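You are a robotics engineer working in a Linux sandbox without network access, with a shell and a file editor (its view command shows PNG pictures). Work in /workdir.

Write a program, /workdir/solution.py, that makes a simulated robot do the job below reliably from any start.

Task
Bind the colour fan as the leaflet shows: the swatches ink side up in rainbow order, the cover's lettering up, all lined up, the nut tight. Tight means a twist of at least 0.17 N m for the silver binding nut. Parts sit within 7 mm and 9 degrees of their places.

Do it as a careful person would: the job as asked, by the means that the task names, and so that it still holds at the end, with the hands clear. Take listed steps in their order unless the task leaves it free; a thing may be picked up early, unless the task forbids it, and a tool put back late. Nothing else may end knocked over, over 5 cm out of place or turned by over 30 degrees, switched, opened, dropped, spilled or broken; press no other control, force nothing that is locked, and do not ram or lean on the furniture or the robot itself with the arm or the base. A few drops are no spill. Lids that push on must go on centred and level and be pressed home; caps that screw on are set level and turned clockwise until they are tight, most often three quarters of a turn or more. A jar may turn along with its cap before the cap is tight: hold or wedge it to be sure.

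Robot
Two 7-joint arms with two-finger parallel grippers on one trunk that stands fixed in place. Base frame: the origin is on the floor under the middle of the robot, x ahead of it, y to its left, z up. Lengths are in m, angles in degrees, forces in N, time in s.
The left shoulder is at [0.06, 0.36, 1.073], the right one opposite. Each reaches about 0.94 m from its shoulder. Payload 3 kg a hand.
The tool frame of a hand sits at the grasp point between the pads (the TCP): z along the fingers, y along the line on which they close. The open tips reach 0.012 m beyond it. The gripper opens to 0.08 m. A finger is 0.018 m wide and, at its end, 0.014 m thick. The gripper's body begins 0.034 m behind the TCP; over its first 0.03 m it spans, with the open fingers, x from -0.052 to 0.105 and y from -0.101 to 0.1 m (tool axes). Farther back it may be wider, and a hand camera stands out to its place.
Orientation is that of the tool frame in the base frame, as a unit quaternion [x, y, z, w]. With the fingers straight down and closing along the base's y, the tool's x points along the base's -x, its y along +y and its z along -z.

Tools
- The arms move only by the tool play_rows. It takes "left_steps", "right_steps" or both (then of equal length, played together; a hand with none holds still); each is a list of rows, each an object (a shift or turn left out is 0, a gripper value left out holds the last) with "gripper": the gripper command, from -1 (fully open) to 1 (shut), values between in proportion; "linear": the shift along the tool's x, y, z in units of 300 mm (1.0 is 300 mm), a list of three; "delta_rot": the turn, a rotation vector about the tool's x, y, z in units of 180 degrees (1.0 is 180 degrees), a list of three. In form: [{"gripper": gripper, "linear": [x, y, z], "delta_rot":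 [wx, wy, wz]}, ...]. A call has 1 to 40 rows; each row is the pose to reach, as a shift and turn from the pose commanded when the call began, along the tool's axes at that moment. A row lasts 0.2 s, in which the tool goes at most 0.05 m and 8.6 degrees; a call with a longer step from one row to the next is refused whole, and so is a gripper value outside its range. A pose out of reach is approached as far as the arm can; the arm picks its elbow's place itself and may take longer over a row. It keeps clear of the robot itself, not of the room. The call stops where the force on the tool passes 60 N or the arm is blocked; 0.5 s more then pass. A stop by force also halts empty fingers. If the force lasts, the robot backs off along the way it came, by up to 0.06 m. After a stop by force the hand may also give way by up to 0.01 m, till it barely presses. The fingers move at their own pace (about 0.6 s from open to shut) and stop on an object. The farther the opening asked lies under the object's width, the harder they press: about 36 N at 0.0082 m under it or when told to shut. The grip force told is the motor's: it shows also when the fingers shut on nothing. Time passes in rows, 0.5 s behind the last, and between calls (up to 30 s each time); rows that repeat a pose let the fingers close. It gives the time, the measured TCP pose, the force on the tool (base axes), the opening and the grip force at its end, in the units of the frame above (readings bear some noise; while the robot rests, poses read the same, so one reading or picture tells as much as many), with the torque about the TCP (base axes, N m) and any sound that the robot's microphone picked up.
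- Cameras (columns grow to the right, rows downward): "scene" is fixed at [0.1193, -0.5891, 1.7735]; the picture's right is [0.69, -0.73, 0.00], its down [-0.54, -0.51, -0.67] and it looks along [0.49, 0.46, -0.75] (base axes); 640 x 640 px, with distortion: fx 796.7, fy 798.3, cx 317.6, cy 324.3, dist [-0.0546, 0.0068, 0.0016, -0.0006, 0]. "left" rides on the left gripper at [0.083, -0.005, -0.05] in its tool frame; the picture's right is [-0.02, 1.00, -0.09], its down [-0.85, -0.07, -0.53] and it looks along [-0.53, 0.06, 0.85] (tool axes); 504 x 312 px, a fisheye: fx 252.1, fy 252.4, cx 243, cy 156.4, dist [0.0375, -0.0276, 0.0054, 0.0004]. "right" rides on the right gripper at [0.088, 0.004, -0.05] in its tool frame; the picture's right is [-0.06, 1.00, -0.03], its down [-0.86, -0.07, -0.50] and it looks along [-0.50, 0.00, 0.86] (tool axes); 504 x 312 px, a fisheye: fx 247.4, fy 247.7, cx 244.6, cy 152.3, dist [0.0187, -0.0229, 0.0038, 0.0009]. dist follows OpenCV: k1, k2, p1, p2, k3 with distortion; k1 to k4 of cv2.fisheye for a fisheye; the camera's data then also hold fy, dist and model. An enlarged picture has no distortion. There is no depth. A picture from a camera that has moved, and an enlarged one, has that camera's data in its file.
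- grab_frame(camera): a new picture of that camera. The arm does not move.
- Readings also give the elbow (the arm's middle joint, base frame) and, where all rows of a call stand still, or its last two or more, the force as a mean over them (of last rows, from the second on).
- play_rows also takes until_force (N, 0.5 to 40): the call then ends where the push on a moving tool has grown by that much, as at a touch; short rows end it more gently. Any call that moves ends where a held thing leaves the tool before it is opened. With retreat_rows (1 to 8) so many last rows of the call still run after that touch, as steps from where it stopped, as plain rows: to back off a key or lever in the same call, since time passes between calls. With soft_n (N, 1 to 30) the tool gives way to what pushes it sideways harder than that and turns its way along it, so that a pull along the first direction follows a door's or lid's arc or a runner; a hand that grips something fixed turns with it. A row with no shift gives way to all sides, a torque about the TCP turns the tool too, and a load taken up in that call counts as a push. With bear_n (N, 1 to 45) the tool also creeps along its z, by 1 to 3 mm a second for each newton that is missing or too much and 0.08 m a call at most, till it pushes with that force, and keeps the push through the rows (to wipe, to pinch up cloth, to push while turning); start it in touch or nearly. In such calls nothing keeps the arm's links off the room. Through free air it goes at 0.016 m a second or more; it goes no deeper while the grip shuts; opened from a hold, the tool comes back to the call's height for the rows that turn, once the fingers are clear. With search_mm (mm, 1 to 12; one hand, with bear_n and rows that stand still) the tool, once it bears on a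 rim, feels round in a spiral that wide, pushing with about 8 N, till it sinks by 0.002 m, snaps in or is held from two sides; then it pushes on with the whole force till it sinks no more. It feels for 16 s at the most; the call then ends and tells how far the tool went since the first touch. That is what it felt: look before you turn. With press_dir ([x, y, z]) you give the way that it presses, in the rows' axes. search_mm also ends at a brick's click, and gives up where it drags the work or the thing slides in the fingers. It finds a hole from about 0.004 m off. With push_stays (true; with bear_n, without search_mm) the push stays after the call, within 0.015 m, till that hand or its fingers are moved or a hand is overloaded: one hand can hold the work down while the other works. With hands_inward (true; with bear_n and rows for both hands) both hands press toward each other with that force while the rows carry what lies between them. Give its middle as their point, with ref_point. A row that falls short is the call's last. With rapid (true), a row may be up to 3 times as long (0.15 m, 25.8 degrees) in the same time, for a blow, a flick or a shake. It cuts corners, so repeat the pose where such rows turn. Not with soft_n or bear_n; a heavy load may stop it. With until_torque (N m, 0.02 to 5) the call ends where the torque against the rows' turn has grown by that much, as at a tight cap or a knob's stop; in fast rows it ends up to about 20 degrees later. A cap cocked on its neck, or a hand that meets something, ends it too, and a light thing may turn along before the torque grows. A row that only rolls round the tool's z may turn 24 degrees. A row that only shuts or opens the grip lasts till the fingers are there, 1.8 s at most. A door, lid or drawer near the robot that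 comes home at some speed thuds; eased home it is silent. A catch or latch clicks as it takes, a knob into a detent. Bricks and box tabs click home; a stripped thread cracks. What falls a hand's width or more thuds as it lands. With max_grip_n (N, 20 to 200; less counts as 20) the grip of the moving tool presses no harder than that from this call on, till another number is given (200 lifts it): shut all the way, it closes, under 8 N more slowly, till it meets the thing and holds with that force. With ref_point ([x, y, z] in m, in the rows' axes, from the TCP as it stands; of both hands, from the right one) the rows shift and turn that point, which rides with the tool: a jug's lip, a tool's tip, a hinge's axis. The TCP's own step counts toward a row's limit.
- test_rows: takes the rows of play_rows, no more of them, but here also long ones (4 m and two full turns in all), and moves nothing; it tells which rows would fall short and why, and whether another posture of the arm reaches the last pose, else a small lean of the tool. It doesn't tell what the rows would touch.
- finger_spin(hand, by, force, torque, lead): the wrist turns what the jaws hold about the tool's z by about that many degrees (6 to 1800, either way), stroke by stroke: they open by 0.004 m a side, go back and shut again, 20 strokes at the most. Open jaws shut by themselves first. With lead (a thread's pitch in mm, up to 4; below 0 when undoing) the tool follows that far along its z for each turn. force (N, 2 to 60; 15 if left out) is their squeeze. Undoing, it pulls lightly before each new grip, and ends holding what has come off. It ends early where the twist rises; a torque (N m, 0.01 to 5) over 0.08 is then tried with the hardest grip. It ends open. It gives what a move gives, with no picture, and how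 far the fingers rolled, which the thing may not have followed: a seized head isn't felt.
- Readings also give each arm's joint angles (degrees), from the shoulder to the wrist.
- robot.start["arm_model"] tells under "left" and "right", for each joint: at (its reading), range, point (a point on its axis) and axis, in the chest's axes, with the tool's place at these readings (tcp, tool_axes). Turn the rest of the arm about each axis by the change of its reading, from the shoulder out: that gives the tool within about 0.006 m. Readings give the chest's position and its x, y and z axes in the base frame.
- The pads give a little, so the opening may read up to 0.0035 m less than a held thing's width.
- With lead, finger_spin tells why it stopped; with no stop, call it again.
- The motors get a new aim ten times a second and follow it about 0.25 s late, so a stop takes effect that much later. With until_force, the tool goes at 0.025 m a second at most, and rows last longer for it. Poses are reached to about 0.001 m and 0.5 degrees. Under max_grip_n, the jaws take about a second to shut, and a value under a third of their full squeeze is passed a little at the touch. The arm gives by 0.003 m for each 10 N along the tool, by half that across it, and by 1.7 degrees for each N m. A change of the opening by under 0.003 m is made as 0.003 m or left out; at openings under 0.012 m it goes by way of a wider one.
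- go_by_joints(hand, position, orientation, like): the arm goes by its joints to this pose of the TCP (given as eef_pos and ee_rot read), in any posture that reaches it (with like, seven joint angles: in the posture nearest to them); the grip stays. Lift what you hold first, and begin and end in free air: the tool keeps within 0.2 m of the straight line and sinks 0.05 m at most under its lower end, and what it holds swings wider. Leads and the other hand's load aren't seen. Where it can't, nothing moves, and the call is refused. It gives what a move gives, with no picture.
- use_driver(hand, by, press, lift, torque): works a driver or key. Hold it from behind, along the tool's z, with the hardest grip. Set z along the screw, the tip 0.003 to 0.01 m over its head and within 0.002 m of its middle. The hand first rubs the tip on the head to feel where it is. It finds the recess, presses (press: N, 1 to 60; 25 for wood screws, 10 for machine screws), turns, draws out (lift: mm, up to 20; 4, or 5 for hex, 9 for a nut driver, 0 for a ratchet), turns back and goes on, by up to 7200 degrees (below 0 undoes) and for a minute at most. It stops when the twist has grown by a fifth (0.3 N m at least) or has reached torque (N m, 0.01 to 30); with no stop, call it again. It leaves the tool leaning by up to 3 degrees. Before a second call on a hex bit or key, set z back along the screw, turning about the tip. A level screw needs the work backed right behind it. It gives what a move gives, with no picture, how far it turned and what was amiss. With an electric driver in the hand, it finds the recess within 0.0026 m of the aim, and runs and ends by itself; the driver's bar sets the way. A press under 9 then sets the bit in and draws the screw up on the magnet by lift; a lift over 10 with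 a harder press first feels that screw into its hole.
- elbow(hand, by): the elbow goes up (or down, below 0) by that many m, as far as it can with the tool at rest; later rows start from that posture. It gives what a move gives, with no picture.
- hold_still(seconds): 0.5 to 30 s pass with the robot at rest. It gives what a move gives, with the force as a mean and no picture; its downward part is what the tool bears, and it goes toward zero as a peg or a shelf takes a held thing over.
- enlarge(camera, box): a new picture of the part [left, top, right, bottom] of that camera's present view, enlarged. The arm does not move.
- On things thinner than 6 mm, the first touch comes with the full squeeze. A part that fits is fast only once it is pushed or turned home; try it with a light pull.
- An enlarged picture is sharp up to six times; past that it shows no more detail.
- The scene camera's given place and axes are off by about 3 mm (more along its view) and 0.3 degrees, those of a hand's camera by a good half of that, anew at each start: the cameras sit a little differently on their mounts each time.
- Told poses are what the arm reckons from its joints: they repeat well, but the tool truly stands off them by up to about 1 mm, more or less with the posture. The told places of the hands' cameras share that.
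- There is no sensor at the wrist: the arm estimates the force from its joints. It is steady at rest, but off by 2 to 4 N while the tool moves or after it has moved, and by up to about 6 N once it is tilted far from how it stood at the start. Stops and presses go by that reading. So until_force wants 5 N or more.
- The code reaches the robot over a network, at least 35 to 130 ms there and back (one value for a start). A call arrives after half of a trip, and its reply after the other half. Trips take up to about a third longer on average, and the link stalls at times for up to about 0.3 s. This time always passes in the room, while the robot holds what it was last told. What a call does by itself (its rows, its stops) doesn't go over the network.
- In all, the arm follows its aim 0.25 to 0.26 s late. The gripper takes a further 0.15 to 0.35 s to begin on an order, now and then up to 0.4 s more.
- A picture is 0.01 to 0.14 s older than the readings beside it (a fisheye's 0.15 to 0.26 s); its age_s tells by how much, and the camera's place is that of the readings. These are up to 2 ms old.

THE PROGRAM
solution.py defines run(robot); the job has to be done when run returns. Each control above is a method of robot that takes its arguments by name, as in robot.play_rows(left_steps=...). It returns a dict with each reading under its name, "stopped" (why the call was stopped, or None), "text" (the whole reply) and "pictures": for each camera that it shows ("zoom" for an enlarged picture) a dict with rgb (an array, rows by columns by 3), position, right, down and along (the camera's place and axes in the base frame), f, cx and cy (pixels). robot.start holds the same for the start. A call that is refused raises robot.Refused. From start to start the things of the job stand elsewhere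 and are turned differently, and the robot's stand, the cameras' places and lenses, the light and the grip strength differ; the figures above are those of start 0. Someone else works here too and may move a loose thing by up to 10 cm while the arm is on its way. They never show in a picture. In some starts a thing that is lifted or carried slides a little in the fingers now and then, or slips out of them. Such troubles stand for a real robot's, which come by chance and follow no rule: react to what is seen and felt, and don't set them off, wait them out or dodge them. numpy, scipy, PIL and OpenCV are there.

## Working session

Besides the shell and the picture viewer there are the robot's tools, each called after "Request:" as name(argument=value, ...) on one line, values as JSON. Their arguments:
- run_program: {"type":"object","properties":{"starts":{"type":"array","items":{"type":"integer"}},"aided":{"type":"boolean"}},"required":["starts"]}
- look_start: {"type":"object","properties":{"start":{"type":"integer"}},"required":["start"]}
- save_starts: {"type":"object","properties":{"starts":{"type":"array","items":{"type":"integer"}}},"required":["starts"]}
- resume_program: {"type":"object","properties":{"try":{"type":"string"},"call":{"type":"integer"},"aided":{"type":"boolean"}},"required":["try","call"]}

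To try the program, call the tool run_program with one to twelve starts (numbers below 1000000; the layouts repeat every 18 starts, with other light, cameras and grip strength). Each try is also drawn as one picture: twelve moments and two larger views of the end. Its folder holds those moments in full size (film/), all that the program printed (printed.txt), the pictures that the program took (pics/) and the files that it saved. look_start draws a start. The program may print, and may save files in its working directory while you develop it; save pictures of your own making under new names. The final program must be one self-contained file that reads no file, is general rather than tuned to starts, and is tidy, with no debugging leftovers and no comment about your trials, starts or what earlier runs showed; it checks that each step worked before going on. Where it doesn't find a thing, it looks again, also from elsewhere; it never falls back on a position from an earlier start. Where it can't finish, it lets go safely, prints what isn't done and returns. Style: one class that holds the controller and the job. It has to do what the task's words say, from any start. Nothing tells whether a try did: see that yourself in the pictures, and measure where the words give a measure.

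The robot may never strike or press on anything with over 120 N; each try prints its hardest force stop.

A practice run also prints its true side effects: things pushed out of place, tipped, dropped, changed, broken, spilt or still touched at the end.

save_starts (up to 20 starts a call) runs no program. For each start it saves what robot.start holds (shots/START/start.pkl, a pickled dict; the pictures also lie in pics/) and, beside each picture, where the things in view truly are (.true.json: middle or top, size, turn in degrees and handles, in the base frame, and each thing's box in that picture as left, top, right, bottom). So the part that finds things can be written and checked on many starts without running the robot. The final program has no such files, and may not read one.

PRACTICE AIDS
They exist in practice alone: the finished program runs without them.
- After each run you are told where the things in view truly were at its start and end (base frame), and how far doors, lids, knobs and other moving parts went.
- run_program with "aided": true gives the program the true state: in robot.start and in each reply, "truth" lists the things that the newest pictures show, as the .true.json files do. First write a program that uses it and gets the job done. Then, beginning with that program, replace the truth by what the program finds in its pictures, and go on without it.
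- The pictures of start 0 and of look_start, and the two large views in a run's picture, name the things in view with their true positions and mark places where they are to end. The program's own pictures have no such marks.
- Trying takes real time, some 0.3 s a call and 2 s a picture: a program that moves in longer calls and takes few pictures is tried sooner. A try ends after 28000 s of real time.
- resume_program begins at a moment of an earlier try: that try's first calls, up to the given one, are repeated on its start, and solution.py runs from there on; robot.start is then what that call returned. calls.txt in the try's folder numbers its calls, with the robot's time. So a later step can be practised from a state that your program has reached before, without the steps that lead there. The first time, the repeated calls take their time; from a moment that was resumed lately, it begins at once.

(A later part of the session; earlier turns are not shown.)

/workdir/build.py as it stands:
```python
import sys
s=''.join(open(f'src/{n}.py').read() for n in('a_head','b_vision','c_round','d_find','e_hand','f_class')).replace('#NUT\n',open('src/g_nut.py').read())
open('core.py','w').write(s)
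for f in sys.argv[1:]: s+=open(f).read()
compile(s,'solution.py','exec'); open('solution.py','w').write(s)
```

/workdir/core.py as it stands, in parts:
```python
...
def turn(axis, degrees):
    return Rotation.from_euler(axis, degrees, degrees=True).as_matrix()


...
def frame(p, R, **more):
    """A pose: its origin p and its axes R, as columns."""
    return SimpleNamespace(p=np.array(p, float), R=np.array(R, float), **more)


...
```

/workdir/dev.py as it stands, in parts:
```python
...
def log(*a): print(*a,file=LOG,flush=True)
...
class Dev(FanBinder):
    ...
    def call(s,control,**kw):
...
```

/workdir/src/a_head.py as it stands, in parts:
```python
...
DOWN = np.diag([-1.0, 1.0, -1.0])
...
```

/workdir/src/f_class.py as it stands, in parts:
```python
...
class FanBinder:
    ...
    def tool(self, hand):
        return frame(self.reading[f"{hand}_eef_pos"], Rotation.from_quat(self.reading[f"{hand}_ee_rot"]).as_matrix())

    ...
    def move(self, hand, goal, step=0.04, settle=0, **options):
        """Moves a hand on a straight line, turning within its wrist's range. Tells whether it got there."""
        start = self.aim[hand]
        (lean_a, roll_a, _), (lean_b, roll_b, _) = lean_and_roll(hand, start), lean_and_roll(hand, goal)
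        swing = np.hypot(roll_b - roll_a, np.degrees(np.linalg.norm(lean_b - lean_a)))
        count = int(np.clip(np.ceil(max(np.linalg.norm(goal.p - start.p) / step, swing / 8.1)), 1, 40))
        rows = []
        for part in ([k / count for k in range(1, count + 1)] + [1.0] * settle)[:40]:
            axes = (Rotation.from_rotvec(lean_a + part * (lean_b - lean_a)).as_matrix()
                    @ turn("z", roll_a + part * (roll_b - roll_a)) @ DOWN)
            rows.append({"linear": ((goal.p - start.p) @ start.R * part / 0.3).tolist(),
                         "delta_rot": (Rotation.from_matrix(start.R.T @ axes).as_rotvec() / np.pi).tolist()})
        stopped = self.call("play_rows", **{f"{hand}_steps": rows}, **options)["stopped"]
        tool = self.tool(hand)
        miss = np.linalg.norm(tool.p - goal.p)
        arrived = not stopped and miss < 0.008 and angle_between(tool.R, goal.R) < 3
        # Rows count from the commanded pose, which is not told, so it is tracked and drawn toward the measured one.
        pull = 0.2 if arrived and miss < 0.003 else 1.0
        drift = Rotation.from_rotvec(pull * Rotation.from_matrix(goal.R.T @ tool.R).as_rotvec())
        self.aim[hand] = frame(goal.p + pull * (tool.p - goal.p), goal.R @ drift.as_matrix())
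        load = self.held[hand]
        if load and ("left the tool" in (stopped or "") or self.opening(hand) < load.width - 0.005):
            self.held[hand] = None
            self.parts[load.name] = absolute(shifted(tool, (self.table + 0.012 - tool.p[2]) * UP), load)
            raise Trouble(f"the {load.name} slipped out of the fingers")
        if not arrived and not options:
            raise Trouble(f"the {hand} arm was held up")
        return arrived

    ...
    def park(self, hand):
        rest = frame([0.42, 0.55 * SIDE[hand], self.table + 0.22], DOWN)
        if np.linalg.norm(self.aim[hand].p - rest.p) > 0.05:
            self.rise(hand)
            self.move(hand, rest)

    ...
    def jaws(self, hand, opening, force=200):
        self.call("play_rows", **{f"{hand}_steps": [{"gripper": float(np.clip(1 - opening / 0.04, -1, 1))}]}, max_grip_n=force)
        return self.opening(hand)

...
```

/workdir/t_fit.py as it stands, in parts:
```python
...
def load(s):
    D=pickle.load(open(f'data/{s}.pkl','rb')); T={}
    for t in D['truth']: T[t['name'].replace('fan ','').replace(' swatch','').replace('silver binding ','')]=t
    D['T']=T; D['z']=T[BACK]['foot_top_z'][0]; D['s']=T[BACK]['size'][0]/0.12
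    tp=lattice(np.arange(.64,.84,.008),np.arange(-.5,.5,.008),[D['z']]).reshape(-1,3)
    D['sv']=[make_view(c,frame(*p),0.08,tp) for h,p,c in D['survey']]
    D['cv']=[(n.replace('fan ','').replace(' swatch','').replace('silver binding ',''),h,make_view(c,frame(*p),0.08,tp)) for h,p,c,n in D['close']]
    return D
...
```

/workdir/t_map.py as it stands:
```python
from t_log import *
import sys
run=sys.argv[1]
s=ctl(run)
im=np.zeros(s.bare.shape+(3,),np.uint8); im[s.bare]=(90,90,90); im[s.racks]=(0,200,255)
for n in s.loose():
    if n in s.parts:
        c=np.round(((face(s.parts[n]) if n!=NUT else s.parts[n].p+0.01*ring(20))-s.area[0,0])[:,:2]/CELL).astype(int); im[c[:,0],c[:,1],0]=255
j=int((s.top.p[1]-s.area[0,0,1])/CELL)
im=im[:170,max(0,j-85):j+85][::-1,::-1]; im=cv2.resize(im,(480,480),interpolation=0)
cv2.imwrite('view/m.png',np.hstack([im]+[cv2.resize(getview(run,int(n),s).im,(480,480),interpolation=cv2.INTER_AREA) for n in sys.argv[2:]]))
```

```bash
cd /workdir && d=$(ls -d runs/* | tail -1); echo $d; sed -n '/TIGHTEN/,$p' $d/log.txt | sed 's/play_rows //' | cut -c1-130 | sed -n 1,30p; echo ...; tail -62 $d/log.txt | sed 's/play_rows //' | cut -c1-130; grep -E "TROUBLE|RESULT|nut_gap|END" $d/log.txt
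```

```text
runs/029_start15
 TIGHTEN 0.3 14 48
  choose_grip -> <[5.3 -54.3 16.5] h-84.4 t20.0 cos=9.24 ope=0.0504 right> v116 
  #484 right [419.9 -550.9 959.4] y-0.2 t0.3 F[-1.4, 0.5, 0.8] Mz0.18 w0.0498 g0.1 @645.3 
  #485 left [420.7 549.2 959.3] y-0.0 t0.2 F[1.8, -1.3, -0.6] Mz-0.02 w0.0353 g0.0 @649.1 
  #486 right [671.1 72.0 830.7] y95.3 t20.1 F[-0.5, -1.5, 0.3] Mz-0.1 w0.0498 g0.1 @654.2 
  #487 right [670.4 72.1 797.1] y95.3 t20.0 F[-0.2, -0.8, 2.3] Mz0.19 w0.0498 g0.1 @655.8 
  #488 right [668.7 70.5 779.4] y95.3 t20.1 F[-0.1, -1.5, 1.5] Mz0.13 w0.0498 g0.1 @657.5 
TROUBLE tighten the plates could not be lined up # 488 v 116
#489 right [668.6 69.9 830.4] y95.7 t20.1 F[-0.6, -2.3, 0.8] Mz-0.01 w0.0498 g0.1 @658.7 
BIND
 INSPECT
   #490 right [422.3 -549.8 958.1] y0.0 t0.3 F[0.1, -2.3, 0.7] Mz0.19 w0.0498 g0.1 @663.6 
   #491 left [664.7 126.3 871.0] y-21.0 t0.3 F[1.8, -1.3, -1.6] Mz0.03 w0.0353 g0.1 @667.9 
  find -> <front cover[664.6 127.1 775.0] h94.8 t0.0 sup=0.862> v117 true [0.665, 0.127, 0.775] 95.0 0
  nut_gap -> 0.0091 v117 
 inspect -> 0.0091 v117 
 INSPECT
   #493 left [664.5 126.4 870.8] y-21.0 t0.3 F[1.7, -1.2, -1.5] Mz0.03 w0.0353 g0.1 @669.2 
  find -> <front cover[664.5 127.3 775.0] h94.8 t0.0 sup=0.837> v118 true [0.665, 0.127, 0.775] 95.0 0
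  nut_gap -> 0.0105 v118 
 inspect -> 0.0105 v118 
 PLACE_STACK
   #495 left [664.7 127.5 870.6] y-21.0 t0.3 F[1.6, -1.2, -1.8] Mz-0.05 w0.0353 g0.1 @670.5 
  find -> <front cover[664.6 126.8 775.0] h94.9 t0.0 sup=0.851> v119 true [0.665, 0.127, 0.775] 95.0 0
  choose_spot -> <front cover[685.0 153.0 775.0] h96.0 t0.0> v119 
 INSPECT
   #497 left [664.7 127.0 870.2] y-21.0 t0.3 F[1.3, -1.4, -1.0] Mz0.12 w0.0353 g0.0 @672.1 
  find -> <front cover[664.4 127.0 775.0] h94.9 t0.0 sup=0.853> v120 true [0.665, 0.127, 0.775] 95.0 0
  nut_gap -> 0.0092 v120 
 inspect -> 0.0092 v120 
...
  #690 left [657.6 139.7 767.4] y90.0 t14.1 F[1.1, -0.9, -2.9] Mz-0.03 w0.0423 g60.6 @948.9 
  #691 left [657.8 139.9 829.8] y90.1 t14.1 F[2.7, -1.3, -4.1] Mz0.06 w0.0423 g61.0 @950.2 
  PUT_DOWN left <front cover[685.0 162.0 775.0] h96.0 t0.0>
   #692 left [684.3 171.9 830.4] y96.2 t14.3 F[0.6, -2.2, -2.2] Mz0.2 w0.0423 g61.1 @951.3 
   #693 left [684.7 172.3 801.0] y96.2 t14.3 F[0.1, -1.8, -2.8] Mz0.29 w0.0423 g60.9 @952.7 
   #694 left [684.2 172.0 756.1] y96.3 t14.1 F[0.9, -0.5, 0.4] Mz0.3 w0.0423 g60.7 @956.7 stopped in row 17 (left hand): the force
   #695 left [684.2 172.0 756.1] y96.3 t14.1 F[0.8, -0.5, 0.6] Mz0.3 w0.0423 g60.8 @957.8 stopped in row 2 (left hand): the force 
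   #696 left [684.2 172.1 756.1] y96.3 t14.1 F[0.8, -0.5, 0.3] Mz0.29 w0.0524 g0.1 @958.9 
   #697 left [684.3 171.7 771.5] y96.3 t14.1 F[0.6, -1.5, -1.4] Mz-0.08 w0.0524 g0.0 @960.3 
   #698 left [684.2 171.7 829.6] y96.2 t14.1 F[1.5, -1.3, -1.7] Mz0.21 w0.0524 g0.1 @961.4 
   #699 left [684.7 162.0 870.1] y-17.8 t0.2 F[0.4, -1.1, -2.4] Mz0.1 w0.0524 g0.0 @965.4 
  find -> <front cover[684.6 162.3 775.0] h96.6 t0.0 sup=0.897> v131 true [0.685, 0.162, 0.775] 97.0 0
  choose_spot -> <front cover[685.0 162.0 775.0] h96.0 t0.0> v131 
 INSPECT
   #701 left [684.7 162.0 870.1] y-17.8 t0.2 F[0.4, -1.1, -2.4] Mz0.1 w0.0524 g0.1 @966.9 
  find -> <front cover[684.6 162.3 775.0] h96.6 t0.0 sup=0.896> v132 true [0.685, 0.162, 0.775] 97.0 0
  nut_gap -> 0.0054 v132 
 inspect -> 0.0054 v132 
 TIGHTEN 0.3 14 48
  choose_grip -> <[6.3 -54.2 16.5] h-83.4 t20.0 cos=5.55 ope=0.076 right> v132 
  #703 right [412.3 -547.2 959.1] y-0.7 t0.3 F[-2.4, -0.3, 0.2] Mz0.13 w0.0764 g0.1 @968.2 
  #704 left [420.2 549.5 960.5] y-0.1 t0.2 F[1.1, -1.4, -1.5] Mz0.04 w0.0524 g0.1 @971.2 
  #705 right [697.5 105.2 829.6] y96.1 t20.2 F[-0.5, -0.6, -0.6] Mz-0.16 w0.0764 g0.1 @977.7 
  #706 right [690.7 108.0 795.8] y96.7 t19.8 F[-1.7, -0.8, 0.5] Mz-0.03 w0.0764 g0.1 @980.0 
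  #707 right [690.6 107.8 772.1] y96.7 t19.8 F[-1.1, -1.3, 0.7] Mz0.03 w0.0764 g0.0 @981.7 
  #708 right [690.5 107.8 771.9] y96.7 t19.8 F[-0.9, -1.3, 0.4] Mz0.07 w0.0423 g61.2 @983.4 
  #709 right [690.5 107.9 771.9] y96.7 t19.8 F[-0.9, -1.1, 0.4] Mz0.06 w0.0764 g0.0 @984.5 
  #710 right [691.1 108.0 756.1] y96.7 t19.8 F[-0.8, -0.5, 1.4] Mz0.08 w0.0764 g0.1 @985.9 
  #711 right [691.1 108.1 756.3] y96.7 t19.8 F[-0.8, -0.4, 1.5] Mz0.05 w0.0423 g61.1 @987.0 
  #712 left [420.9 550.2 960.6] y-0.1 t0.1 F[1.2, -0.5, -1.9] Mz0.08 w0.0442 g0.0 @988.0 
  #713 left [679.9 208.6 840.4] y-83.4 t0.4 F[0.2, -1.3, -1.8] Mz0.03 w0.0442 g0.1 @992.1 
  #715 left [678.7 209.3 821.1] y-83.4 t0.3 F[2.2, -1.3, -0.8] Mz0.21 w0.0442 g0.2 @993.5 
  #716 left [678.9 210.1 790.9] y-83.4 t0.3 F[1.4, -2.3, -1.5] Mz0.24 w0.0442 g0.1 @995.7 
  SCREW left <[678.8 209.6 791.0] h96.6 t0.0> 0.3 14 48
   #717 left [678.9 210.0 790.9] y-48.2 t0.1 F[1.7, 0.3, -0.4] Mz0.1 w0.0442 g0.1 @996.6 
   #718 left [678.9 209.8 791.0] y-48.5 t0.1 F[0.7, 0.1, 0.0] Mz-0.03 w0.0252 g61.3 @998.0 
   #719 left [678.8 210.5 791.0] y-50.7 t0.0 F[0.8, 2.3, -1.4] Mz-0.1 w0.0255 g60.9 @998.8 stopped in row 2 (left hand): the torqu
   #720 left [679.2 209.5 790.9] y-50.4 t0.1 F[0.6, 0.6, -3.8] Mz0.0 w0.0356 g0.1 @1000.0 
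  #721 left [679.3 209.7 843.4] y-50.4 t0.1 F[1.6, 0.0, -2.6] Mz-0.07 w0.0356 g0.0 @1001.3 
TROUBLE tighten the left arm was held up # 721 v 133
#722 left [679.3 209.7 843.3] y-50.4 t0.1 F[1.6, 0.2, -2.7] Mz-0.07 w0.0356 g0.0 @1002.1 
#723 left [679.3 209.7 843.3] y-50.4 t0.1 F[1.5, 0.1, -2.6] Mz-0.07 w0.0356 g0.1 @1002.8 
#724 left [679.3 209.7 843.3] y-50.4 t0.1 F[1.6, 0.1, -2.6] Mz-0.07 w0.0356 g0.0 @1003.6 
#725 left [679.3 209.7 843.3] y-50.4 t0.1 F[1.6, 0.1, -2.6] Mz-0.08 w0.0356 g0.0 @1004.3 
SAVED 725 front cover
RESULT the left arm was held up
#726 left [679.3 209.7 843.3] y-50.4 t0.1 F[1.5, 0.1, -2.7] Mz-0.08 w0.0356 g0.0 @1005.1 
#727 left [679.3 209.7 843.3] y-50.4 t0.1 F[1.6, 0.1, -2.6] Mz-0.08 w0.0356 g0.0 @1005.8 
#728 left [679.3 209.7 843.3] y-50.4 t0.1 F[1.6, 0.2, -2.6] Mz-0.06 w0.0356 g0.1 @1006.6 
#729 left [679.3 209.7 843.3] y-50.4 t0.1 F[1.6, 0.1, -2.6] Mz-0.07 w0.0356 g0.1 @1007.3 
#730 left [679.3 209.7 843.3] y-50.4 t0.1 F[1.6, 0.1, -2.7] Mz-0.08 w0.0356 g0.0 @1008.1 
#731 left [679.3 209.7 843.3] y-50.4 t0.1 F[1.5, 0.1, -2.6] Mz-0.09 w0.0356 g0.1 @1008.8 
#732 left [679.3 209.7 843.3] y-50.4 t0.1 F[1.6, 0.2, -2.6] Mz-0.08 w0.0356 g0.1 @1009.6 
#733 left [679.3 209.7 843.3] y-50.4 t0.1 F[1.5, 0.2, -2.6] Mz-0.08 w0.0356 g0.0 @1010.3 
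SAVED 733 front cover
#734 left [419.7 550.5 959.3] y0.0 t0.1 F[0.8, -2.9, -2.7] Mz0.09 w0.0356 g0.1 @1013.5 
SAVED 734 front cover
#735 right [690.2 108.0 830.3] y96.1 t19.6 F[-0.2, -0.2, -2.7] Mz-0.07 w0.0423 g61.1 @1014.8 
#736 right [417.2 -547.0 960.2] y-0.2 t0.2 F[-2.1, -1.3, -1.8] Mz0.12 w0.0423 g60.7 @1019.9 
SAVED 736 front cover
SAVED 736 front cover
END 1019.9 2110
  nut_gap -> 0.0095 v113 
  nut_gap -> 0.0098 v116 
TROUBLE tighten the plates could not be lined up # 488 v 116
  nut_gap -> 0.0091 v117 
  nut_gap -> 0.0105 v118 
  nut_gap -> 0.0092 v120 
TROUBLE tighten the plates could not be lined up # 510 v 120
  nut_gap -> 0.0108 v121 
  nut_gap -> 0.0092 v122 
  nut_gap -> 0.0092 v124 
  nut_gap -> 0.0035 v126 
TROUBLE find the right arm was held up # 675 v 127
  nut_gap -> 0.0037 v128 
  nut_gap -> 0.0031 v129 
  nut_gap -> 0.0054 v132 
TROUBLE tighten the left arm was held up # 721 v 133
RESULT the left arm was held up
END 1019.9 2110
```

```bash
cd /workdir && d=runs/029_start15; grep -E "choose_spot" $d/log.txt; sed -n '/#530 /,/#545 /p' $d/log.txt | sed 's/play_rows //' | cut -c1-130; echo ...; sed -n '/#652 /,/#677 /p' $d/log.txt | sed 's/play_rows //' | cut -c1-190; python3 t_map.py 029_start15 116 133
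```

```text
   choose_spot -> <nut[766.0 126.0 740.1] h-14.8 t0.0> v106 
  choose_spot -> <front cover[694.0 153.0 775.0] h96.0 t0.0> v114 
  choose_spot -> <front cover[667.0 126.0 775.0] h96.0 t0.0> v114 
  choose_spot -> <front cover[685.0 162.0 775.0] h96.0 t0.0> v115 
  choose_spot -> <front cover[685.0 153.0 775.0] h96.0 t0.0> v119 
  choose_spot -> <front cover[685.0 162.0 775.0] h96.0 t0.0> v123 
  choose_spot -> <front cover[685.0 162.0 775.0] h96.0 t0.0> v130 
  choose_spot -> <front cover[685.0 162.0 775.0] h96.0 t0.0> v131 
  #530 right [665.5 70.8 760.3] y93.9 t20.4 F[-1.1, -2.0, 0.5] Mz0.1 w0.0423 g60.9 @725.9 
  #531 left [420.3 550.6 961.1] y-0.2 t0.4 F[0.3, -1.5, -0.5] Mz0.06 w0.0445 g0.1 @727.8 
  #532 left [659.7 173.1 841.0] y-85.7 t0.1 F[0.5, 0.9, -0.5] Mz0.07 w0.0445 g0.1 @731.1 
  #534 left [658.1 175.0 820.8] y-86.1 t0.1 F[0.9, -0.5, -2.2] Mz0.2 w0.0445 g0.0 @732.3 
  #535 left [658.5 174.4 791.6] y-86.2 t0.2 F[0.7, -1.8, -0.5] Mz0.33 w0.0445 g0.1 @734.5 
  SCREW left <[658.1 174.2 791.0] h94.1 t0.0> 0.3 14 48
   #536 left [658.4 174.3 791.1] y-50.6 t0.2 F[0.4, 1.6, -0.1] Mz0.09 w0.0445 g0.1 @735.4 
   #537 left [658.4 174.4 791.2] y-50.7 t0.4 F[1.7, 2.1, 0.0] Mz0.13 w0.0258 g61.0 @736.6 
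   #538 left [658.6 174.5 791.3] y-121.1 t0.3 F[2.6, -1.6, 0.6] Mz0.01 w0.0258 g60.9 @738.1 
   #539 left [658.3 174.6 791.3] y-121.1 t0.3 F[1.4, -1.3, 0.4] Mz-0.02 w0.0358 g0.1 @739.1 
   #540 left [658.2 174.8 791.8] y-50.2 t0.1 F[0.1, -0.7, -1.7] Mz0.05 w0.0358 g0.0 @740.2 
   #541 left [658.2 174.5 791.6] y-50.8 t0.3 F[0.1, -1.5, -2.1] Mz-0.01 w0.0266 g61.3 @741.2 
   #542 left [658.6 174.4 791.3] y-120.8 t0.3 F[1.5, 0.3, -1.0] Mz0.04 w0.0266 g60.8 @742.7 
   #543 left [658.6 174.4 791.3] y-120.7 t0.3 F[1.5, 0.0, -1.1] Mz0.06 w0.0356 g0.2 @744.2 
   #544 left [658.3 174.3 791.2] y-50.6 t0.0 F[0.0, 0.4, -0.2] Mz0.08 w0.0356 g0.1 @745.4 
   #545 left [658.4 174.4 791.2] y-50.6 t0.0 F[0.0, 0.5, -0.5] Mz0.14 w0.0266 g61.1 @746.6 
...
  #652 right [662.9 70.9 826.9] y91.9 t19.7 F[0.5, 0.5, 0.1] Mz0.16 w0.0678 g0.1 @890.0 
  #653 right [661.3 75.2 796.5] y91.8 t19.6 F[0.1, -1.6, 0.8] Mz0.24 w0.0678 g0.1 @892.3 
  #654 right [661.4 75.6 772.3] y92.0 t20.0 F[-0.3, -1.3, 1.0] Mz0.25 w0.0678 g0.0 @894.0 
  #655 right [661.4 75.6 772.4] y92.0 t20.0 F[-0.6, -1.5, 1.3] Mz0.24 w0.0423 g60.9 @895.2 
  #656 right [661.4 75.6 772.3] y92.0 t20.0 F[-0.2, -1.3, 1.3] Mz0.27 w0.0675 g0.1 @896.3 
  #657 right [660.4 74.1 756.0] y92.0 t20.0 F[-1.9, -0.8, 0.2] Mz0.2 w0.0675 g0.0 @897.8 
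  #658 right [660.4 74.0 756.1] y92.0 t20.0 F[-2.5, -0.7, 0.2] Mz0.2 w0.0423 g61.1 @899.6 
  #659 left [420.8 549.6 960.9] y-0.2 t0.3 F[1.6, -0.7, -2.1] Mz0.07 w0.0442 g0.0 @901.3 
  #660 left [658.8 174.6 841.1] y-88.1 t0.4 F[1.2, 0.7, -1.2] Mz-0.01 w0.0442 g0.1 @904.6 
  #662 left [658.6 174.9 820.2] y-88.1 t0.4 F[2.5, -1.4, -0.5] Mz0.24 w0.0442 g0.1 @905.9 
  #663 left [658.9 175.0 790.6] y-88.1 t0.2 F[1.6, -1.9, -0.5] Mz0.17 w0.0442 g0.1 @908.0 
  SCREW left <[658.5 174.8 791.0] h92.0 t0.0> 0.5 4 6
   #664 left [659.1 174.8 790.8] y-52.5 t0.3 F[-0.4, -2.1, -0.4] Mz0.17 w0.0442 g0.0 @909.0 
   #665 left [658.9 174.5 790.8] y-53.2 t0.3 F[-0.3, -2.2, 0.1] Mz0.34 w0.0258 g61.0 @910.1 
   #666 left [658.5 174.5 790.5] y-122.6 t0.3 F[3.1, -3.0, -1.4] Mz0.1 w0.0258 g61.0 @914.3 
   #667 left [658.6 174.7 790.7] y-123.2 t0.3 F[2.5, -1.3, -1.6] Mz0.05 w0.0358 g0.1 @915.4 
   #668 left [658.4 174.9 790.7] y-52.8 t0.1 F[1.5, -3.3, -2.4] Mz0.01 w0.0358 g0.0 @916.6 
   #669 left [658.5 174.9 790.8] y-53.5 t0.0 F[2.2, -3.1, -1.9] Mz0.08 w0.0255 g60.8 @917.7 
   #670 left [659.3 175.0 790.8] y-61.8 t0.1 F[1.2, -1.9, -2.1] Mz0.01 w0.0255 g60.8 @919.1 stopped in row 3 (left hand): the torque grew by the amount asked; the commanded pose is now the m
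   #671 left [659.3 175.0 790.7] y-61.8 t0.1 F[1.4, -1.7, -2.0] Mz0.13 w0.0353 g0.0 @920.3 
  #672 left [659.0 175.3 880.6] y-61.8 t0.1 F[2.8, 0.0, -0.7] Mz-0.19 w0.0353 g0.1 @921.8 
  #673 right [660.0 74.5 756.0] y91.1 t20.0 F[-2.0, -0.8, 1.5] Mz-0.03 w0.0563 g0.1 @922.8 
  #674 right [659.8 74.2 829.7] y91.2 t20.0 F[-1.0, 0.7, 0.6] Mz0.08 w0.0563 g0.2 @924.1 
 INSPECT
   #675 right [412.1 -547.4 959.1] y-0.2 t0.3 F[-1.9, 1.3, 1.0] Mz0.12 w0.0563 g0.1 @928.3 
TROUBLE find the right arm was held up # 675 v 127
BIND
 INSPECT
   #676 left [660.7 128.3 870.4] y-20.9 t0.2 F[1.2, -1.3, -1.4] Mz0.16 w0.0353 g0.1 @930.4 
  find -> <front cover[658.3 129.8 775.0] h89.9 t0.0 sup=0.881> v128 true [0.658, 0.129, 0.775] 90.0 0
  nut_gap -> 0.0037 v128 
 inspect -> 0.0037 v128 
 INSPECT
   #678 left [658.9 129.5 870.4] y-20.9 t0.2 F[1.8, -1.9, -1.2] Mz0.11 w0.0353 g0.1 @931.7 
  find -> <front cover[658.1 129.8 775.0] h90.0 t0.0 sup=0.888> v129 true [0.658, 0.129, 0.775] 90.0 0
  nut_gap -> 0.0031 v129 
 inspect -> 0.0031 v129 
 PLACE_STACK
   #680 left [658.9 129.5 870.3] y-20.9 t0.2 F[1.8, -1.9, -1.2] Mz0.12 w0.0353 g0.0 @933.0 
  find -> <front cover[658.0 129.8 775.0] h90.0 t0.0 sup=0.886> v130 true [0.658, 0.129, 0.775] 90.0 0
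  choose_spot -> <front cover[685.0 162.0 775.0] h96.0 t0.0> v130 
  choose_grip -> <[0.0 10.0 15.9] h-90.0 t14.0 cos=3.27 ope=0.076 left> v130 
  #682 left [658.3 129.8 870.4] y-20.9 t0.2 F[1.8, -1.4, -0.8] Mz0.06 w0.0753 g0.1 @934.7 
  #683 left [657.8 139.4 829.8] y90.0 t14.2 F[0.4, -1.4, -1.5] Mz0.23 w0.0753 g0.0 @938.2 
  #684 left [657.9 140.2 795.7] y89.9 t14.1 F[2.0, -0.7, -0.7] Mz0.31 w0.0753 g0.0 @939.8 
  #685 left [657.9 140.2 772.0] y89.9 t14.1 F[2.2, -1.9, -1.4] Mz0.27 w0.0753 g0.0 @941.5 
  #686 left [657.7 140.4 772.1] y90.0 t14.0 F[2.2, -0.7, -0.9] Mz0.4 w0.0423 g60.7 @943.2 
  #687 left [657.7 140.4 772.1] y90.0 t14.0 F[1.8, -1.5, -1.2] Mz0.37 w0.0762 g0.1 @944.5 
  #688 left [658.2 139.7 756.1] y90.0 t14.0 F[1.9, -1.5, -0.4] Mz0.42 w0.0762 g0.1 @945.9 
  #689 left [658.4 139.8 756.1] y90.1 t14.1 F[2.3, -1.6, -0.6] Mz0.43 w0.0423 g60.7 @947.5 
  #690 left [657.6 139.7 767.4] y90.0 t14.1 F[1.1, -0.9, -2.9] Mz-0.03 w0.0423 g60.6 @948.9 
  #691 left [657.8 139.9 829.8] y90.1 t14.1 F[2.7, -1.3, -4.1] Mz0.06 w0.0423 g61.0 @950.2 
  PUT_DOWN left <front cover[685.0 162.0 775.0] h96.0 t0.0>
   #692 left [684.3 171.9 830.4] y96.2 t14.3 F[0.6, -2.2, -2.2] Mz0.2 w0.0423 g61.1 @951.3 
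   #693 left [684.7 172.3 801.0] y96.2 t14.3 F[0.1, -1.8, -2.8] Mz0.29 w0.0423 g60.9 @952.7 
   #694 left [684.2 172.0 756.1] y96.3 t14.1 F[0.9, -0.5, 0.4] Mz0.3 w0.0423 g60.7 @956.7 stopped in row 17 (left hand): the force on the tool changed by as much as was asked; the commanded 
   #695 left [684.2 172.0 756.1] y96.3 t14.1 F[0.8, -0.5, 0.6] Mz0.3 w0.0423 g60.8 @957.8 stopped in row 2 (left hand): the force on the tool changed by as much as was asked; the commanded p
   #696 left [684.2 172.1 756.1] y96.3 t14.1 F[0.8, -0.5, 0.3] Mz0.29 w0.0524 g0.1 @958.9 
   #697 left [684.3 171.7 771.5] y96.3 t14.1 F[0.6, -1.5, -1.4] Mz-0.08 w0.0524 g0.0 @960.3 
   #698 left [684.2 171.7 829.6] y96.2 t14.1 F[1.5, -1.3, -1.7] Mz0.21 w0.0524 g0.1 @961.4 
   #699 left [684.7 162.0 870.1] y-17.8 t0.2 F[0.4, -1.1, -2.4] Mz0.1 w0.0524 g0.0 @965.4 
  find -> <front cover[684.6 162.3 775.0] h96.6 t0.0 sup=0.897> v131 true [0.685, 0.162, 0.775] 97.0 0
  choose_spot -> <front cover[685.0 162.0 775.0] h96.0 t0.0> v131 
 INSPECT
   #701 left [684.7 162.0 870.1] y-17.8 t0.2 F[0.4, -1.1, -2.4] Mz0.1 w0.0524 g0.1 @966.9 
  find -> <front cover[684.6 162.3 775.0] h96.6 t0.0 sup=0.896> v132 true [0.685, 0.162, 0.775] 97.0 0
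  nut_gap -> 0.0054 v132 
 inspect -> 0.0054 v132 
 TIGHTEN 0.3 14 48
  choose_grip -> <[6.3 -54.2 16.5] h-83.4 t20.0 cos=5.55 ope=0.076 right> v132 
  #703 right [412.3 -547.2 959.1] y-0.7 t0.3 F[-2.4, -0.3, 0.2] Mz0.13 w0.0764 g0.1 @968.2 
  #704 left [420.2 549.5 960.5] y-0.1 t0.2 F[1.1, -1.4, -1.5] Mz0.04 w0.0524 g0.1 @971.2 
  #705 right [697.5 105.2 829.6] y96.1 t20.2 F[-0.5, -0.6, -0.6] Mz-0.16 w0.0764 g0.1 @977.7 
  #706 right [690.7 108.0 795.8] y96.7 t19.8 F[-1.7, -0.8, 0.5] Mz-0.03 w0.0764 g0.1 @980.0 
  #707 right [690.6 107.8 772.1] y96.7 t19.8 F[-1.1, -1.3, 0.7] Mz0.03 w0.0764 g0.0 @981.7 
  #708 right [690.5 107.8 771.9] y96.7 t19.8 F[-0.9, -1.3, 0.4] Mz0.07 w0.0423 g61.2 @983.4 
  #709 right [690.5 107.9 771.9] y96.7 t19.8 F[-0.9, -1.1, 0.4] Mz0.06 w0.0764 g0.0 @984.5 
  #710 right [691.1 108.0 756.1] y96.7 t19.8 F[-0.8, -0.5, 1.4] Mz0.08 w0.0764 g0.1 @985.9 
  #711 right [691.1 108.1 756.3] y96.7 t19.8 F[-0.8, -0.4, 1.5] Mz0.05 w0.0423 g61.1 @987.0 
  #712 left [420.9 550.2 960.6] y-0.1 t0.1 F[1.2, -0.5, -1.9] Mz0.08 w0.0442 g0.0 @988.0 
  #713 left [679.9 208.6 840.4] y-83.4 t0.4 F[0.2, -1.3, -1.8] Mz0.03 w0.0442 g0.1 @992.1 
  #715 left [678.7 209.3 821.1] y-83.4 t0.3 F[2.2, -1.3, -0.8] Mz0.21 w0.0442 g0.2 @993.5 
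  #716 left [678.9 210.1 790.9] y-83.4 t0.3 F[1.4, -2.3, -1.5] Mz0.24 w0.0442 g0.1 @995.7 
  SCREW left <[678.8 209.6 791.0] h96.6 t0.0> 0.3 14 48
   #717 left [678.9 210.0 790.9] y-48.2 t0.1 F[1.7, 0.3, -0.4] Mz0.1 w0.0442 g0.1 @996.6 
   #718 left [678.9 209.8 791.0] y-48.5 t0.1 F[0.7, 0.1, 0.0] Mz-0.03 w0.0252 g61.3 @998.0 
   #719 left [678.8 210.5 791.0] y-50.7 t0.0 F[0.8, 2.3, -1.4] Mz-0.1 w0.0255 g60.9 @998.8 stopped in row 2 (left hand): the torque grew by the amount asked; the commanded pose is now the me
   #720 left [679.2 209.5 790.9] y-50.4 t0.1 F[0.6, 0.6, -3.8] Mz0.0 w0.0356 g0.1 @1000.0 
  #721 left [679.3 209.7 843.4] y-50.4 t0.1 F[1.6, 0.0, -2.6] Mz-0.07 w0.0356 g0.0 @1001.3 
TROUBLE tighten the left arm was held up # 721 v 133
#722 left [679.3 209.7 843.3] y-50.4 t0.1 F[1.6, 0.2, -2.7] Mz-0.07 w0.0356 g0.0 @1002.1 
#723 left [679.3 209.7 843.3] y-50.4 t0.1 F[1.5, 0.1, -2.6] Mz-0.07 w0.0356 g0.1 @1002.8 
#724 left [679.3 209.7 843.3] y-50.4 t0.1 F[1.6, 0.1, -2.6] Mz-0.07 w0.0356 g0.0 @1003.6 
#725 left [679.3 209.7 843.3] y-50.4 t0.1 F[1.6, 0.1, -2.6] Mz-0.08 w0.0356 g0.0 @1004.3 
SAVED 725 front cover
RESULT the left arm was held up
#726 left [679.3 209.7 843.3] y-50.4 t0.1 F[1.5, 0.1, -2.7] Mz-0.08 w0.0356 g0.0 @1005.1 
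#727 left [679.3 209.7 843.3] y-50.4 t0.1 F[1.6, 0.1, -2.6] Mz-0.08 w0.0356 g0.0 @1005.8 
#728 left [679.3 209.7 843.3] y-50.4 t0.1 F[1.6, 0.2, -2.6] Mz-0.06 w0.0356 g0.1 @1006.6 
#729 left [679.3 209.7 843.3] y-50.4 t0.1 F[1.6, 0.1, -2.6] Mz-0.07 w0.0356 g0.1 @1007.3 
#730 left [679.3 209.7 843.3] y-50.4 t0.1 F[1.6, 0.1, -2.7] Mz-0.08 w0.0356 g0.0 @1008.1 
#731 left [679.3 209.7 843.3] y-50.4 t0.1 F[1.5, 0.1, -2.6] Mz-0.09 w0.0356 g0.1 @1008.8 
#732 left [679.3 209.7 843.3] y-50.4 t0.1 F[1.6, 0.2, -2.6] Mz-0.08 w0.0356 g0.1 @1009.6 
#733 left [679.3 209.7 843.3] y-50.4 t0.1 F[1.5, 0.2, -2.6] Mz-0.08 w0.0356 g0.0 @1010.3 
SAVED 733 front cover
#734 left [419.7 550.5 959.3] y0.0 t0.1 F[0.8, -2.9, -2.7] Mz0.09 w0.0356 g0.1 @1013.5 
SAVED 734 front cover
#735 right [690.2 108.0 830.3] y96.1 t19.6 F[-0.2, -0.2, -2.7] Mz-0.07 w0.0423 g61.1 @1014.8 
#736 right [417.2 -547.0 960.2] y-0.2 t0.2 F[-2.1, -1.3, -1.8] Mz0.12 w0.0423 g60.7 @1019.9 
SAVED 736 front cover
SAVED 736 front cover
END 1019.9 2110
```

View /workdir/view/m.png

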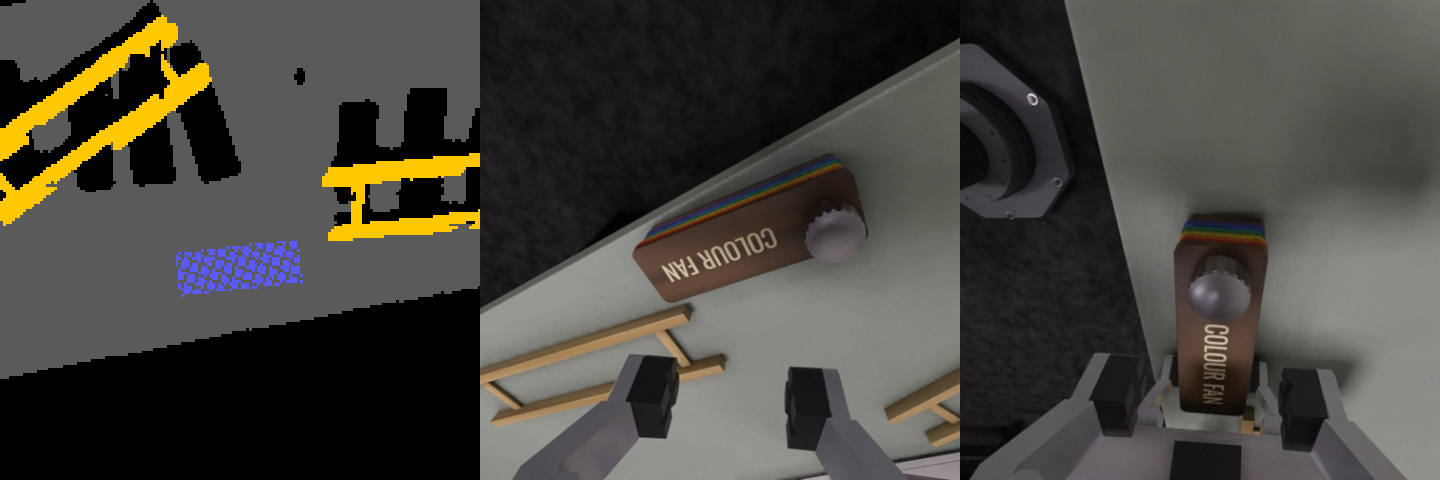

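```bash
cd /workdir; d=runs/029_start15; sed -n '/#498 /,/#510 /p;/#523 /,/#530 /p' $d/log.txt | grep -v left | sed 's/play_rows //' | cut -c1-130; grep -E "stopped.*torque" $d/log.txt | sed 's/play_rows //' | cut -c1-125; sed -n '/#636 /,/#646 /p' $d/log.txt | sed 's/play_rows //' | cut -c1-100; grep -E "^ *(488|510|721)" $d/calls.txt | cut -c1-300
```

```text
  #523 right [666.5 72.5 826.8] y94.3 t19.8 F[-3.1, -0.9, 0.6] Mz0.06 w0.0588 g0.0 @715.9 
  #524 right [667.5 72.0 796.7] y93.8 t19.7 F[-1.8, -1.2, 1.6] Mz0.05 w0.0588 g0.0 @717.5 
  #525 right [667.4 72.0 773.1] y93.9 t20.2 F[-1.5, -2.2, 0.7] Mz0.15 w0.0588 g0.2 @719.4 
  #526 right [667.2 72.1 773.2] y93.9 t20.2 F[-1.6, -2.2, 1.2] Mz0.17 w0.0426 g61.3 @721.1 
  #527 right [667.1 72.2 773.3] y94.0 t20.1 F[-0.4, -2.1, 1.2] Mz0.21 w0.0588 g0.1 @722.3 
  #528 right [666.8 70.8 766.6] y94.0 t20.1 F[-1.9, -0.9, 1.0] Mz0.17 w0.0588 g0.1 @723.4 
  #529 right [665.5 70.8 760.2] y94.0 t20.1 F[-0.6, -1.6, 0.0] Mz0.12 w0.0588 g0.1 @724.7 
  #530 right [665.5 70.8 760.3] y93.9 t20.4 F[-1.1, -2.0, 0.5] Mz0.1 w0.0423 g60.9 @725.9 
   #642 left [658.2 174.8 791.3] y-66.2 t0.2 F[-0.4, -1.0, 0.8] Mz-0.1 w0.0252 g61.5 @868.6 stopped in row 3 (left hand): the
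   #670 left [659.3 175.0 790.8] y-61.8 t0.1 F[1.2, -1.9, -2.1] Mz0.01 w0.0255 g60.8 @919.1 stopped in row 3 (left hand): the
   #719 left [678.8 210.5 791.0] y-50.7 t0.0 F[0.8, 2.3, -1.4] Mz-0.1 w0.0255 g60.9 @998.8 stopped in row 2 (left hand): the 
   #636 left [658.0 174.6 791.2] y-50.3 t0.1 F[0.2, -1.1, -1.6] Mz0.08 w0.0356 g0.1 @860.3 
   #637 left [657.9 174.4 791.8] y-50.8 t0.2 F[0.3, -0.4, -1.5] Mz0.02 w0.0255 g61.0 @861.4 
   #638 left [658.9 174.6 791.5] y-120.7 t0.3 F[0.1, -0.4, 0.6] Mz0.39 w0.0255 g61.1 @864.2 
   #639 left [657.8 174.6 790.9] y-120.7 t0.3 F[1.3, -0.6, -2.5] Mz-0.01 w0.0353 g0.0 @865.1 
   #640 left [657.6 174.3 791.0] y-50.8 t0.1 F[1.1, -0.4, -1.5] Mz0.04 w0.0353 g0.1 @866.4 
   #641 left [657.9 174.5 791.4] y-50.8 t0.1 F[1.6, 0.2, -1.4] Mz0.05 w0.0252 g60.9 @867.5 
   #642 left [658.2 174.8 791.3] y-66.2 t0.2 F[-0.4, -1.0, 0.8] Mz-0.1 w0.0252 g61.5 @868.6 stopped 
   #643 left [658.3 174.8 791.2] y-66.2 t0.0 F[1.1, -0.7, 0.1] Mz0.05 w0.035 g0.1 @869.7 
  #644 left [658.2 175.0 880.2] y-66.2 t0.0 F[1.1, -1.0, -0.2] Mz-0.13 w0.035 g0.1 @871.3 
  #645 right [665.3 70.6 760.2] y93.6 t20.1 F[-1.1, -0.3, 2.0] Mz0.11 w0.0566 g0.0 @872.4 
  #646 right [665.2 70.5 830.1] y93.6 t20.1 F[-3.9, -1.2, 2.0] Mz-0.06 w0.0566 g0.0 @873.8 
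488 657.5 s play_rows
510 693.7 s play_rows
721 1001.3 s play_rows
```

```bash
cd /workdir && cat > x_short.py <<'E'
def run(robot):
    s=Dev(robot); s.table=0.7401
    def info(h):
        log('   J',s.reading[h+'_joint angles'],s.reading[h+'_elbow'],' / '.join(l for l in s.reading['text'].split('\n') if not l.startswith(('left_','right_','chest','clock'))))
    s.jaws('right',0.03)
    for p,yaw in (([0.669,0.072],95),([0.66,0.10],110)):
        s.park('right'); s.park('left'); info('right')
        R=turn('z',yaw)@DOWN@turn('y',-20)
        for z,step in ((0.83,0.04),(0.797,0.015),(0.7725,0.004),(0.7565,0.004),(0.7565,0.004)):
            s.move('right',frame([*p,z],R),step,**({'until_force':5} if step<0.01 else {'max_grip_n':200})); info('right')
E
python3 build.py dev.py x_short.py
```

```text
(no output)
```

Request:
run_program(starts=[15], aided=true)

```text
start 15: the program ran to its end; ended at 32 s after 15 calls; force stops 0; side effects: none; picture: runs/030_start15/film.png
truly, at the start (base frame, m): fan back cover middle [0.682, 0.282, 0.765], turned -84.0 degrees; purple swatch middle [0.791, -0.034, 0.756], turned -3.0 degrees; blue swatch middle [0.82, 0.395, 0.756], turned 7.0 degrees; teal swatch middle [0.84, 0.197, 0.75], turned 17.0 degrees; green swatch middle [0.788, -0.104, 0.756], turned -3.0 degrees; yellow swatch middle [0.824, 0.314, 0.756], turned 6.0 degrees; orange swatch middle [0.784, -0.173, 0.756], turned -3.0 degrees; red swatch middle [0.837, 0.257, 0.753], turned 6.0 degrees; fan front cover middle [0.795, 0.035, 0.756], turned -3.0 degrees; silver binding nut middle [0.874, 0.102, 0.751], turned -68.0 degrees; drying rack middle [0.769, -0.076, 0.748], turned -84.0 degrees; drying rack middle [0.845,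 0.336, 0.748], turned -55.0 degrees
truly, at the end (base frame, m): fan back cover middle [0.682, 0.282, 0.765], turned -84.0 degrees; purple swatch middle [0.791, -0.034, 0.756], turned -3.0 degrees; blue swatch middle [0.82, 0.395, 0.756], turned 7.0 degrees; teal swatch middle [0.84, 0.197, 0.75], turned 17.0 degrees; green swatch middle [0.788, -0.104, 0.756], turned -3.0 degrees; yellow swatch middle [0.824, 0.314, 0.756], turned 6.0 degrees; orange swatch middle [0.784, -0.173, 0.756], turned -3.0 degrees; red swatch middle [0.837, 0.257, 0.753], turned 6.0 degrees; fan front cover middle [0.795, 0.035, 0.756], turned -3.0 degrees; silver binding nut middle [0.874, 0.102, 0.751], turned -68.0 degrees; drying rack middle [0.769, -0.076, 0.748], turned -84.0 degrees; drying rack middle [0.845, 0.336, 0.748], turned -55.0 degrees; colour fan leaflet middle [1.095, 0.188, 0.866], turned -80.0 degrees
```

```bash
cd /workdir && d=$(ls -d runs/* | tail -1); sed 's/play_rows //' $d/log.txt | cut -c1-330
```

```text
#1 right [575.2 -112.8 1076.0] y0.0 t0.0 F[0.1, 0.0, -0.1] Mz0.0 w0.03 g0.0 @1.4 
#2 right [419.4 -550.0 960.3] y0.0 t0.0 F[-0.7, 0.6, 0.9] Mz0.06 w0.03 g0.0 @4.5 
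#3 left [419.0 549.9 959.8] y-0.1 t0.2 F[2.2, 0.0, -1.3] Mz0.04 w0.0801 g0.1 @6.6 
   J [-3.8, -15.6, -24.8, 152.5, -9.8, 42.1, -20.5] [0.045, -0.3941, 1.3971] left joints allow a turn about the tool's z of: [220.0, -150.0]
#4 right [669.6 72.2 830.1] y95.0 t19.9 F[-1.1, -1.4, 0.7] Mz-0.07 w0.03 g0.0 @10.8 
   J [27.9, 49.1, 6.2, 83.8, 20.6, 40.2, -78.4] [0.3143, -0.215, 1.2181] right joints allow a turn about the tool's z of: [210.0, -160.0]
#5 right [669.3 72.5 797.7] y95.0 t20.1 F[-0.7, -1.2, 0.7] Mz0.04 w0.03 g0.0 @11.9 
   J [27.6, 52.6, 6.9, 82.8, 20.7, 37.6, -79.3] [0.3219, -0.212, 1.2] right joints allow a turn about the tool's z of: [210.0, -160.0]
#6 right [669.2 72.2 772.3] y94.9 t20.0 F[-2.5, -0.6, -0.4] Mz0.0 w0.03 g0.1 @13.8 
   J [27.4, 55.6, 7.3, 81.4, 20.6, 36.0, -79.9] [0.3279, -0.2091, 1.1837] right joints allow a turn about the tool's z of: [210.0, -160.0]
#7 right [669.1 72.1 756.1] y94.9 t20.0 F[-0.7, -2.1, 1.4] Mz0.04 w0.03 g0.0 @15.2 
   J [27.3, 57.6, 7.5, 80.4, 20.5, 35.1, -80.2] [0.331, -0.208, 1.1729] right joints allow a turn about the tool's z of: [210.0, -160.0]
#8 right [669.1 71.9 756.0] y94.9 t20.0 F[-1.3, -1.1, 1.3] Mz0.02 w0.03 g0.0 @15.9 
   J [27.3, 57.6, 7.5, 80.5, 20.6, 35.1, -80.2] [0.331, -0.208, 1.1729] right joints allow a turn about the tool's z of: [210.0, -160.0]
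#9 right [668.7 71.0 830.0] y94.9 t20.0 F[-0.8, -1.5, 0.2] Mz-0.1 w0.03 g0.0 @17.3 
#10 right [419.1 -550.0 960.0] y0.3 t0.1 F[1.0, -0.7, -0.1] Mz0.07 w0.03 g0.1 @21.6 
   J [-1.9, -16.0, -27.0, 152.7, -10.8, 42.0, -20.2] [0.0421, -0.3971, 1.3971] right joints allow a turn about the tool's z of: [150.0, -220.0]
#11 right [661.7 99.6 830.9] y109.9 t19.9 F[-0.7, -1.8, 0.5] Mz-0.19 w0.03 g0.1 @26.5 
   J [28.0, 52.8, 8.4, 76.2, 17.1, 48.0, -88.2] [0.3201, -0.2079, 1.199] right joints allow a turn about the tool's z of: [220.0, -140.0]
#12 right [661.3 99.4 796.9] y109.9 t19.9 F[-1.4, -0.4, 1.9] Mz0.08 w0.03 g0.0 @28.4 
   J [27.9, 56.5, 8.8, 74.9, 17.0, 45.7, -88.9] [0.3271, -0.2051, 1.1789] right joints allow a turn about the tool's z of: [220.0, -140.0]
#13 right [660.1 99.7 772.0] y109.8 t19.8 F[-0.8, -1.7, 0.5] Mz0.04 w0.03 g0.0 @30.3 
   J [29.2, 59.2, 7.3, 73.6, 18.9, 44.5, -90.4] [0.329, -0.198, 1.1651] right joints allow a turn about the tool's z of: [220.0, -140.0]
#14 right [660.5 99.6 756.6] y109.9 t19.9 F[-0.5, 0.3, -0.4] Mz0.01 w0.03 g0.1 @31.7 
   J [29.1, 61.1, 7.5, 72.4, 18.8, 43.7, -90.6] [0.3309, -0.197, 1.154] right joints allow a turn about the tool's z of: [220.0, -140.0]
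#15 right [660.5 99.6 756.8] y109.9 t19.9 F[-0.4, 0.3, -0.3] Mz0.01 w0.03 g0.1 @32.4 
   J [29.1, 61.1, 7.5, 72.5, 18.8, 43.7, -90.6] [0.3309, -0.197, 1.154] right joints allow a turn about the tool's z of: [220.0, -140.0]
```

```bash
cd /workdir && cat > x_short.py <<'E'
def run(robot):
    s=Dev(robot); s.table=0.7401
    def info(h):
        log('   J',s.reading[h+'_joint angles'],s.reading[h+'_elbow'],' / '.join(l for l in s.reading['text'].split('\n') if not l.startswith(('left_','right_','chest','clock')) and 'allow a turn' not in l))
    info('right'); info('left')
    R=turn('z',95)@DOWN@turn('y',-20); p=[0.668,0.072]
    def down():
        for z,step in ((0.797,0.015),(0.7725,0.004),(0.7565,0.004),(0.83,0.02)):
            s.move('right',frame([*p,z],R),step,**({'until_force':5} if step<0.01 else {'max_grip_n':200})); info('right')
    s.jaws('right',0.06)
    try: log(robot.test_rows(right_steps=[{'linear':(np.array([0,0,-0.04])@s.aim['right'].R/0.3).tolist()}])['text'])
    except Exception as e: log(e)
    down()
    for by in (0.1,-0.05):
        s.call('elbow',hand='right',by=by); info('right'); s.aim['right']=s.tool('right')
        down()
    s.park('right'); info('right')
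    s.call('elbow',hand='right',by=0.1); info('right')
    s.call('go_by_joints',hand='right',position=[0.42,-0.55,0.96],orientation=[0,1,0,0],like=[-28,-14,0,152,0,42,-28]); info('right'); s.aim['right']=s.tool('right')
    s.move('right',frame([*p,0.83],R)); info('right'); down()
E
python3 build.py dev.py x_short.py; python3 -c "
import pickle
d=pickle.load(open('shots/0/start.pkl','rb'))['arm_model']
for h in d:
    j=d[h]['joints'] if 'joints' in d[h] else d[h]
    print(h,[x['range'] for x in (j if isinstance(j,list) else j.values()) if isinstance(x,dict) and 'range' in x])
"
```

```text
left []
right []
```

Request:
resume_program(try="029_start15", call=487, aided=true)

```text
start 15: the program ran to its end; ended at 695 s after 24 calls; force stops 0; side effects: none; picture: runs/031_start15/film.png
truly, at the start (base frame, m): fan back cover middle [0.682, 0.282, 0.765], turned -84.0 degrees; purple swatch middle [0.791, -0.034, 0.756], turned -3.0 degrees; blue swatch middle [0.82, 0.395, 0.756], turned 7.0 degrees; teal swatch middle [0.84, 0.197, 0.75], turned 17.0 degrees; green swatch middle [0.788, -0.104, 0.756], turned -3.0 degrees; yellow swatch middle [0.824, 0.314, 0.756], turned 6.0 degrees; orange swatch middle [0.784, -0.173, 0.756], turned -3.0 degrees; red swatch middle [0.837, 0.257, 0.753], turned 6.0 degrees; fan front cover middle [0.795, 0.035, 0.756], turned -3.0 degrees; silver binding nut middle [0.874, 0.102, 0.751], turned -68.0 degrees; drying rack middle [0.769, -0.076, 0.748], turned -84.0 degrees; drying rack middle [0.845, 0.336, 0.748], turned -55.0 degrees
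truly, at the end (base frame, m): fan back cover middle [0.667, 0.126, 0.765], turned -84.0 degrees; purple swatch middle [0.667, 0.126, 0.752], turned -84.0 degrees; blue swatch middle [0.667, 0.126, 0.755], turned -84.0 degrees; teal swatch middle [0.667, 0.126, 0.758], turned -84.0 degrees; green swatch middle [0.667, 0.126, 0.761], turned -84.0 degrees; yellow swatch middle [0.667, 0.126, 0.765], turned -84.0 degrees; orange swatch middle [0.666, 0.126, 0.768], turned -85.0 degrees; red swatch middle [0.666, 0.125, 0.771], turned -85.0 degrees; fan front cover middle [0.666, 0.127, 0.775], turned -84.0 degrees; silver binding nut middle [0.662, 0.173, 0.793], turned 29.0 degrees; drying rack middle [0.77, -0.076, 0.748], turned -84.0 degrees; drying rack middle [0.848, 0.327, 0.748], turned -54.0 degrees; colour fan leaflet middle [1.095, 0.188, 0.866], turned -80.0 degrees
```

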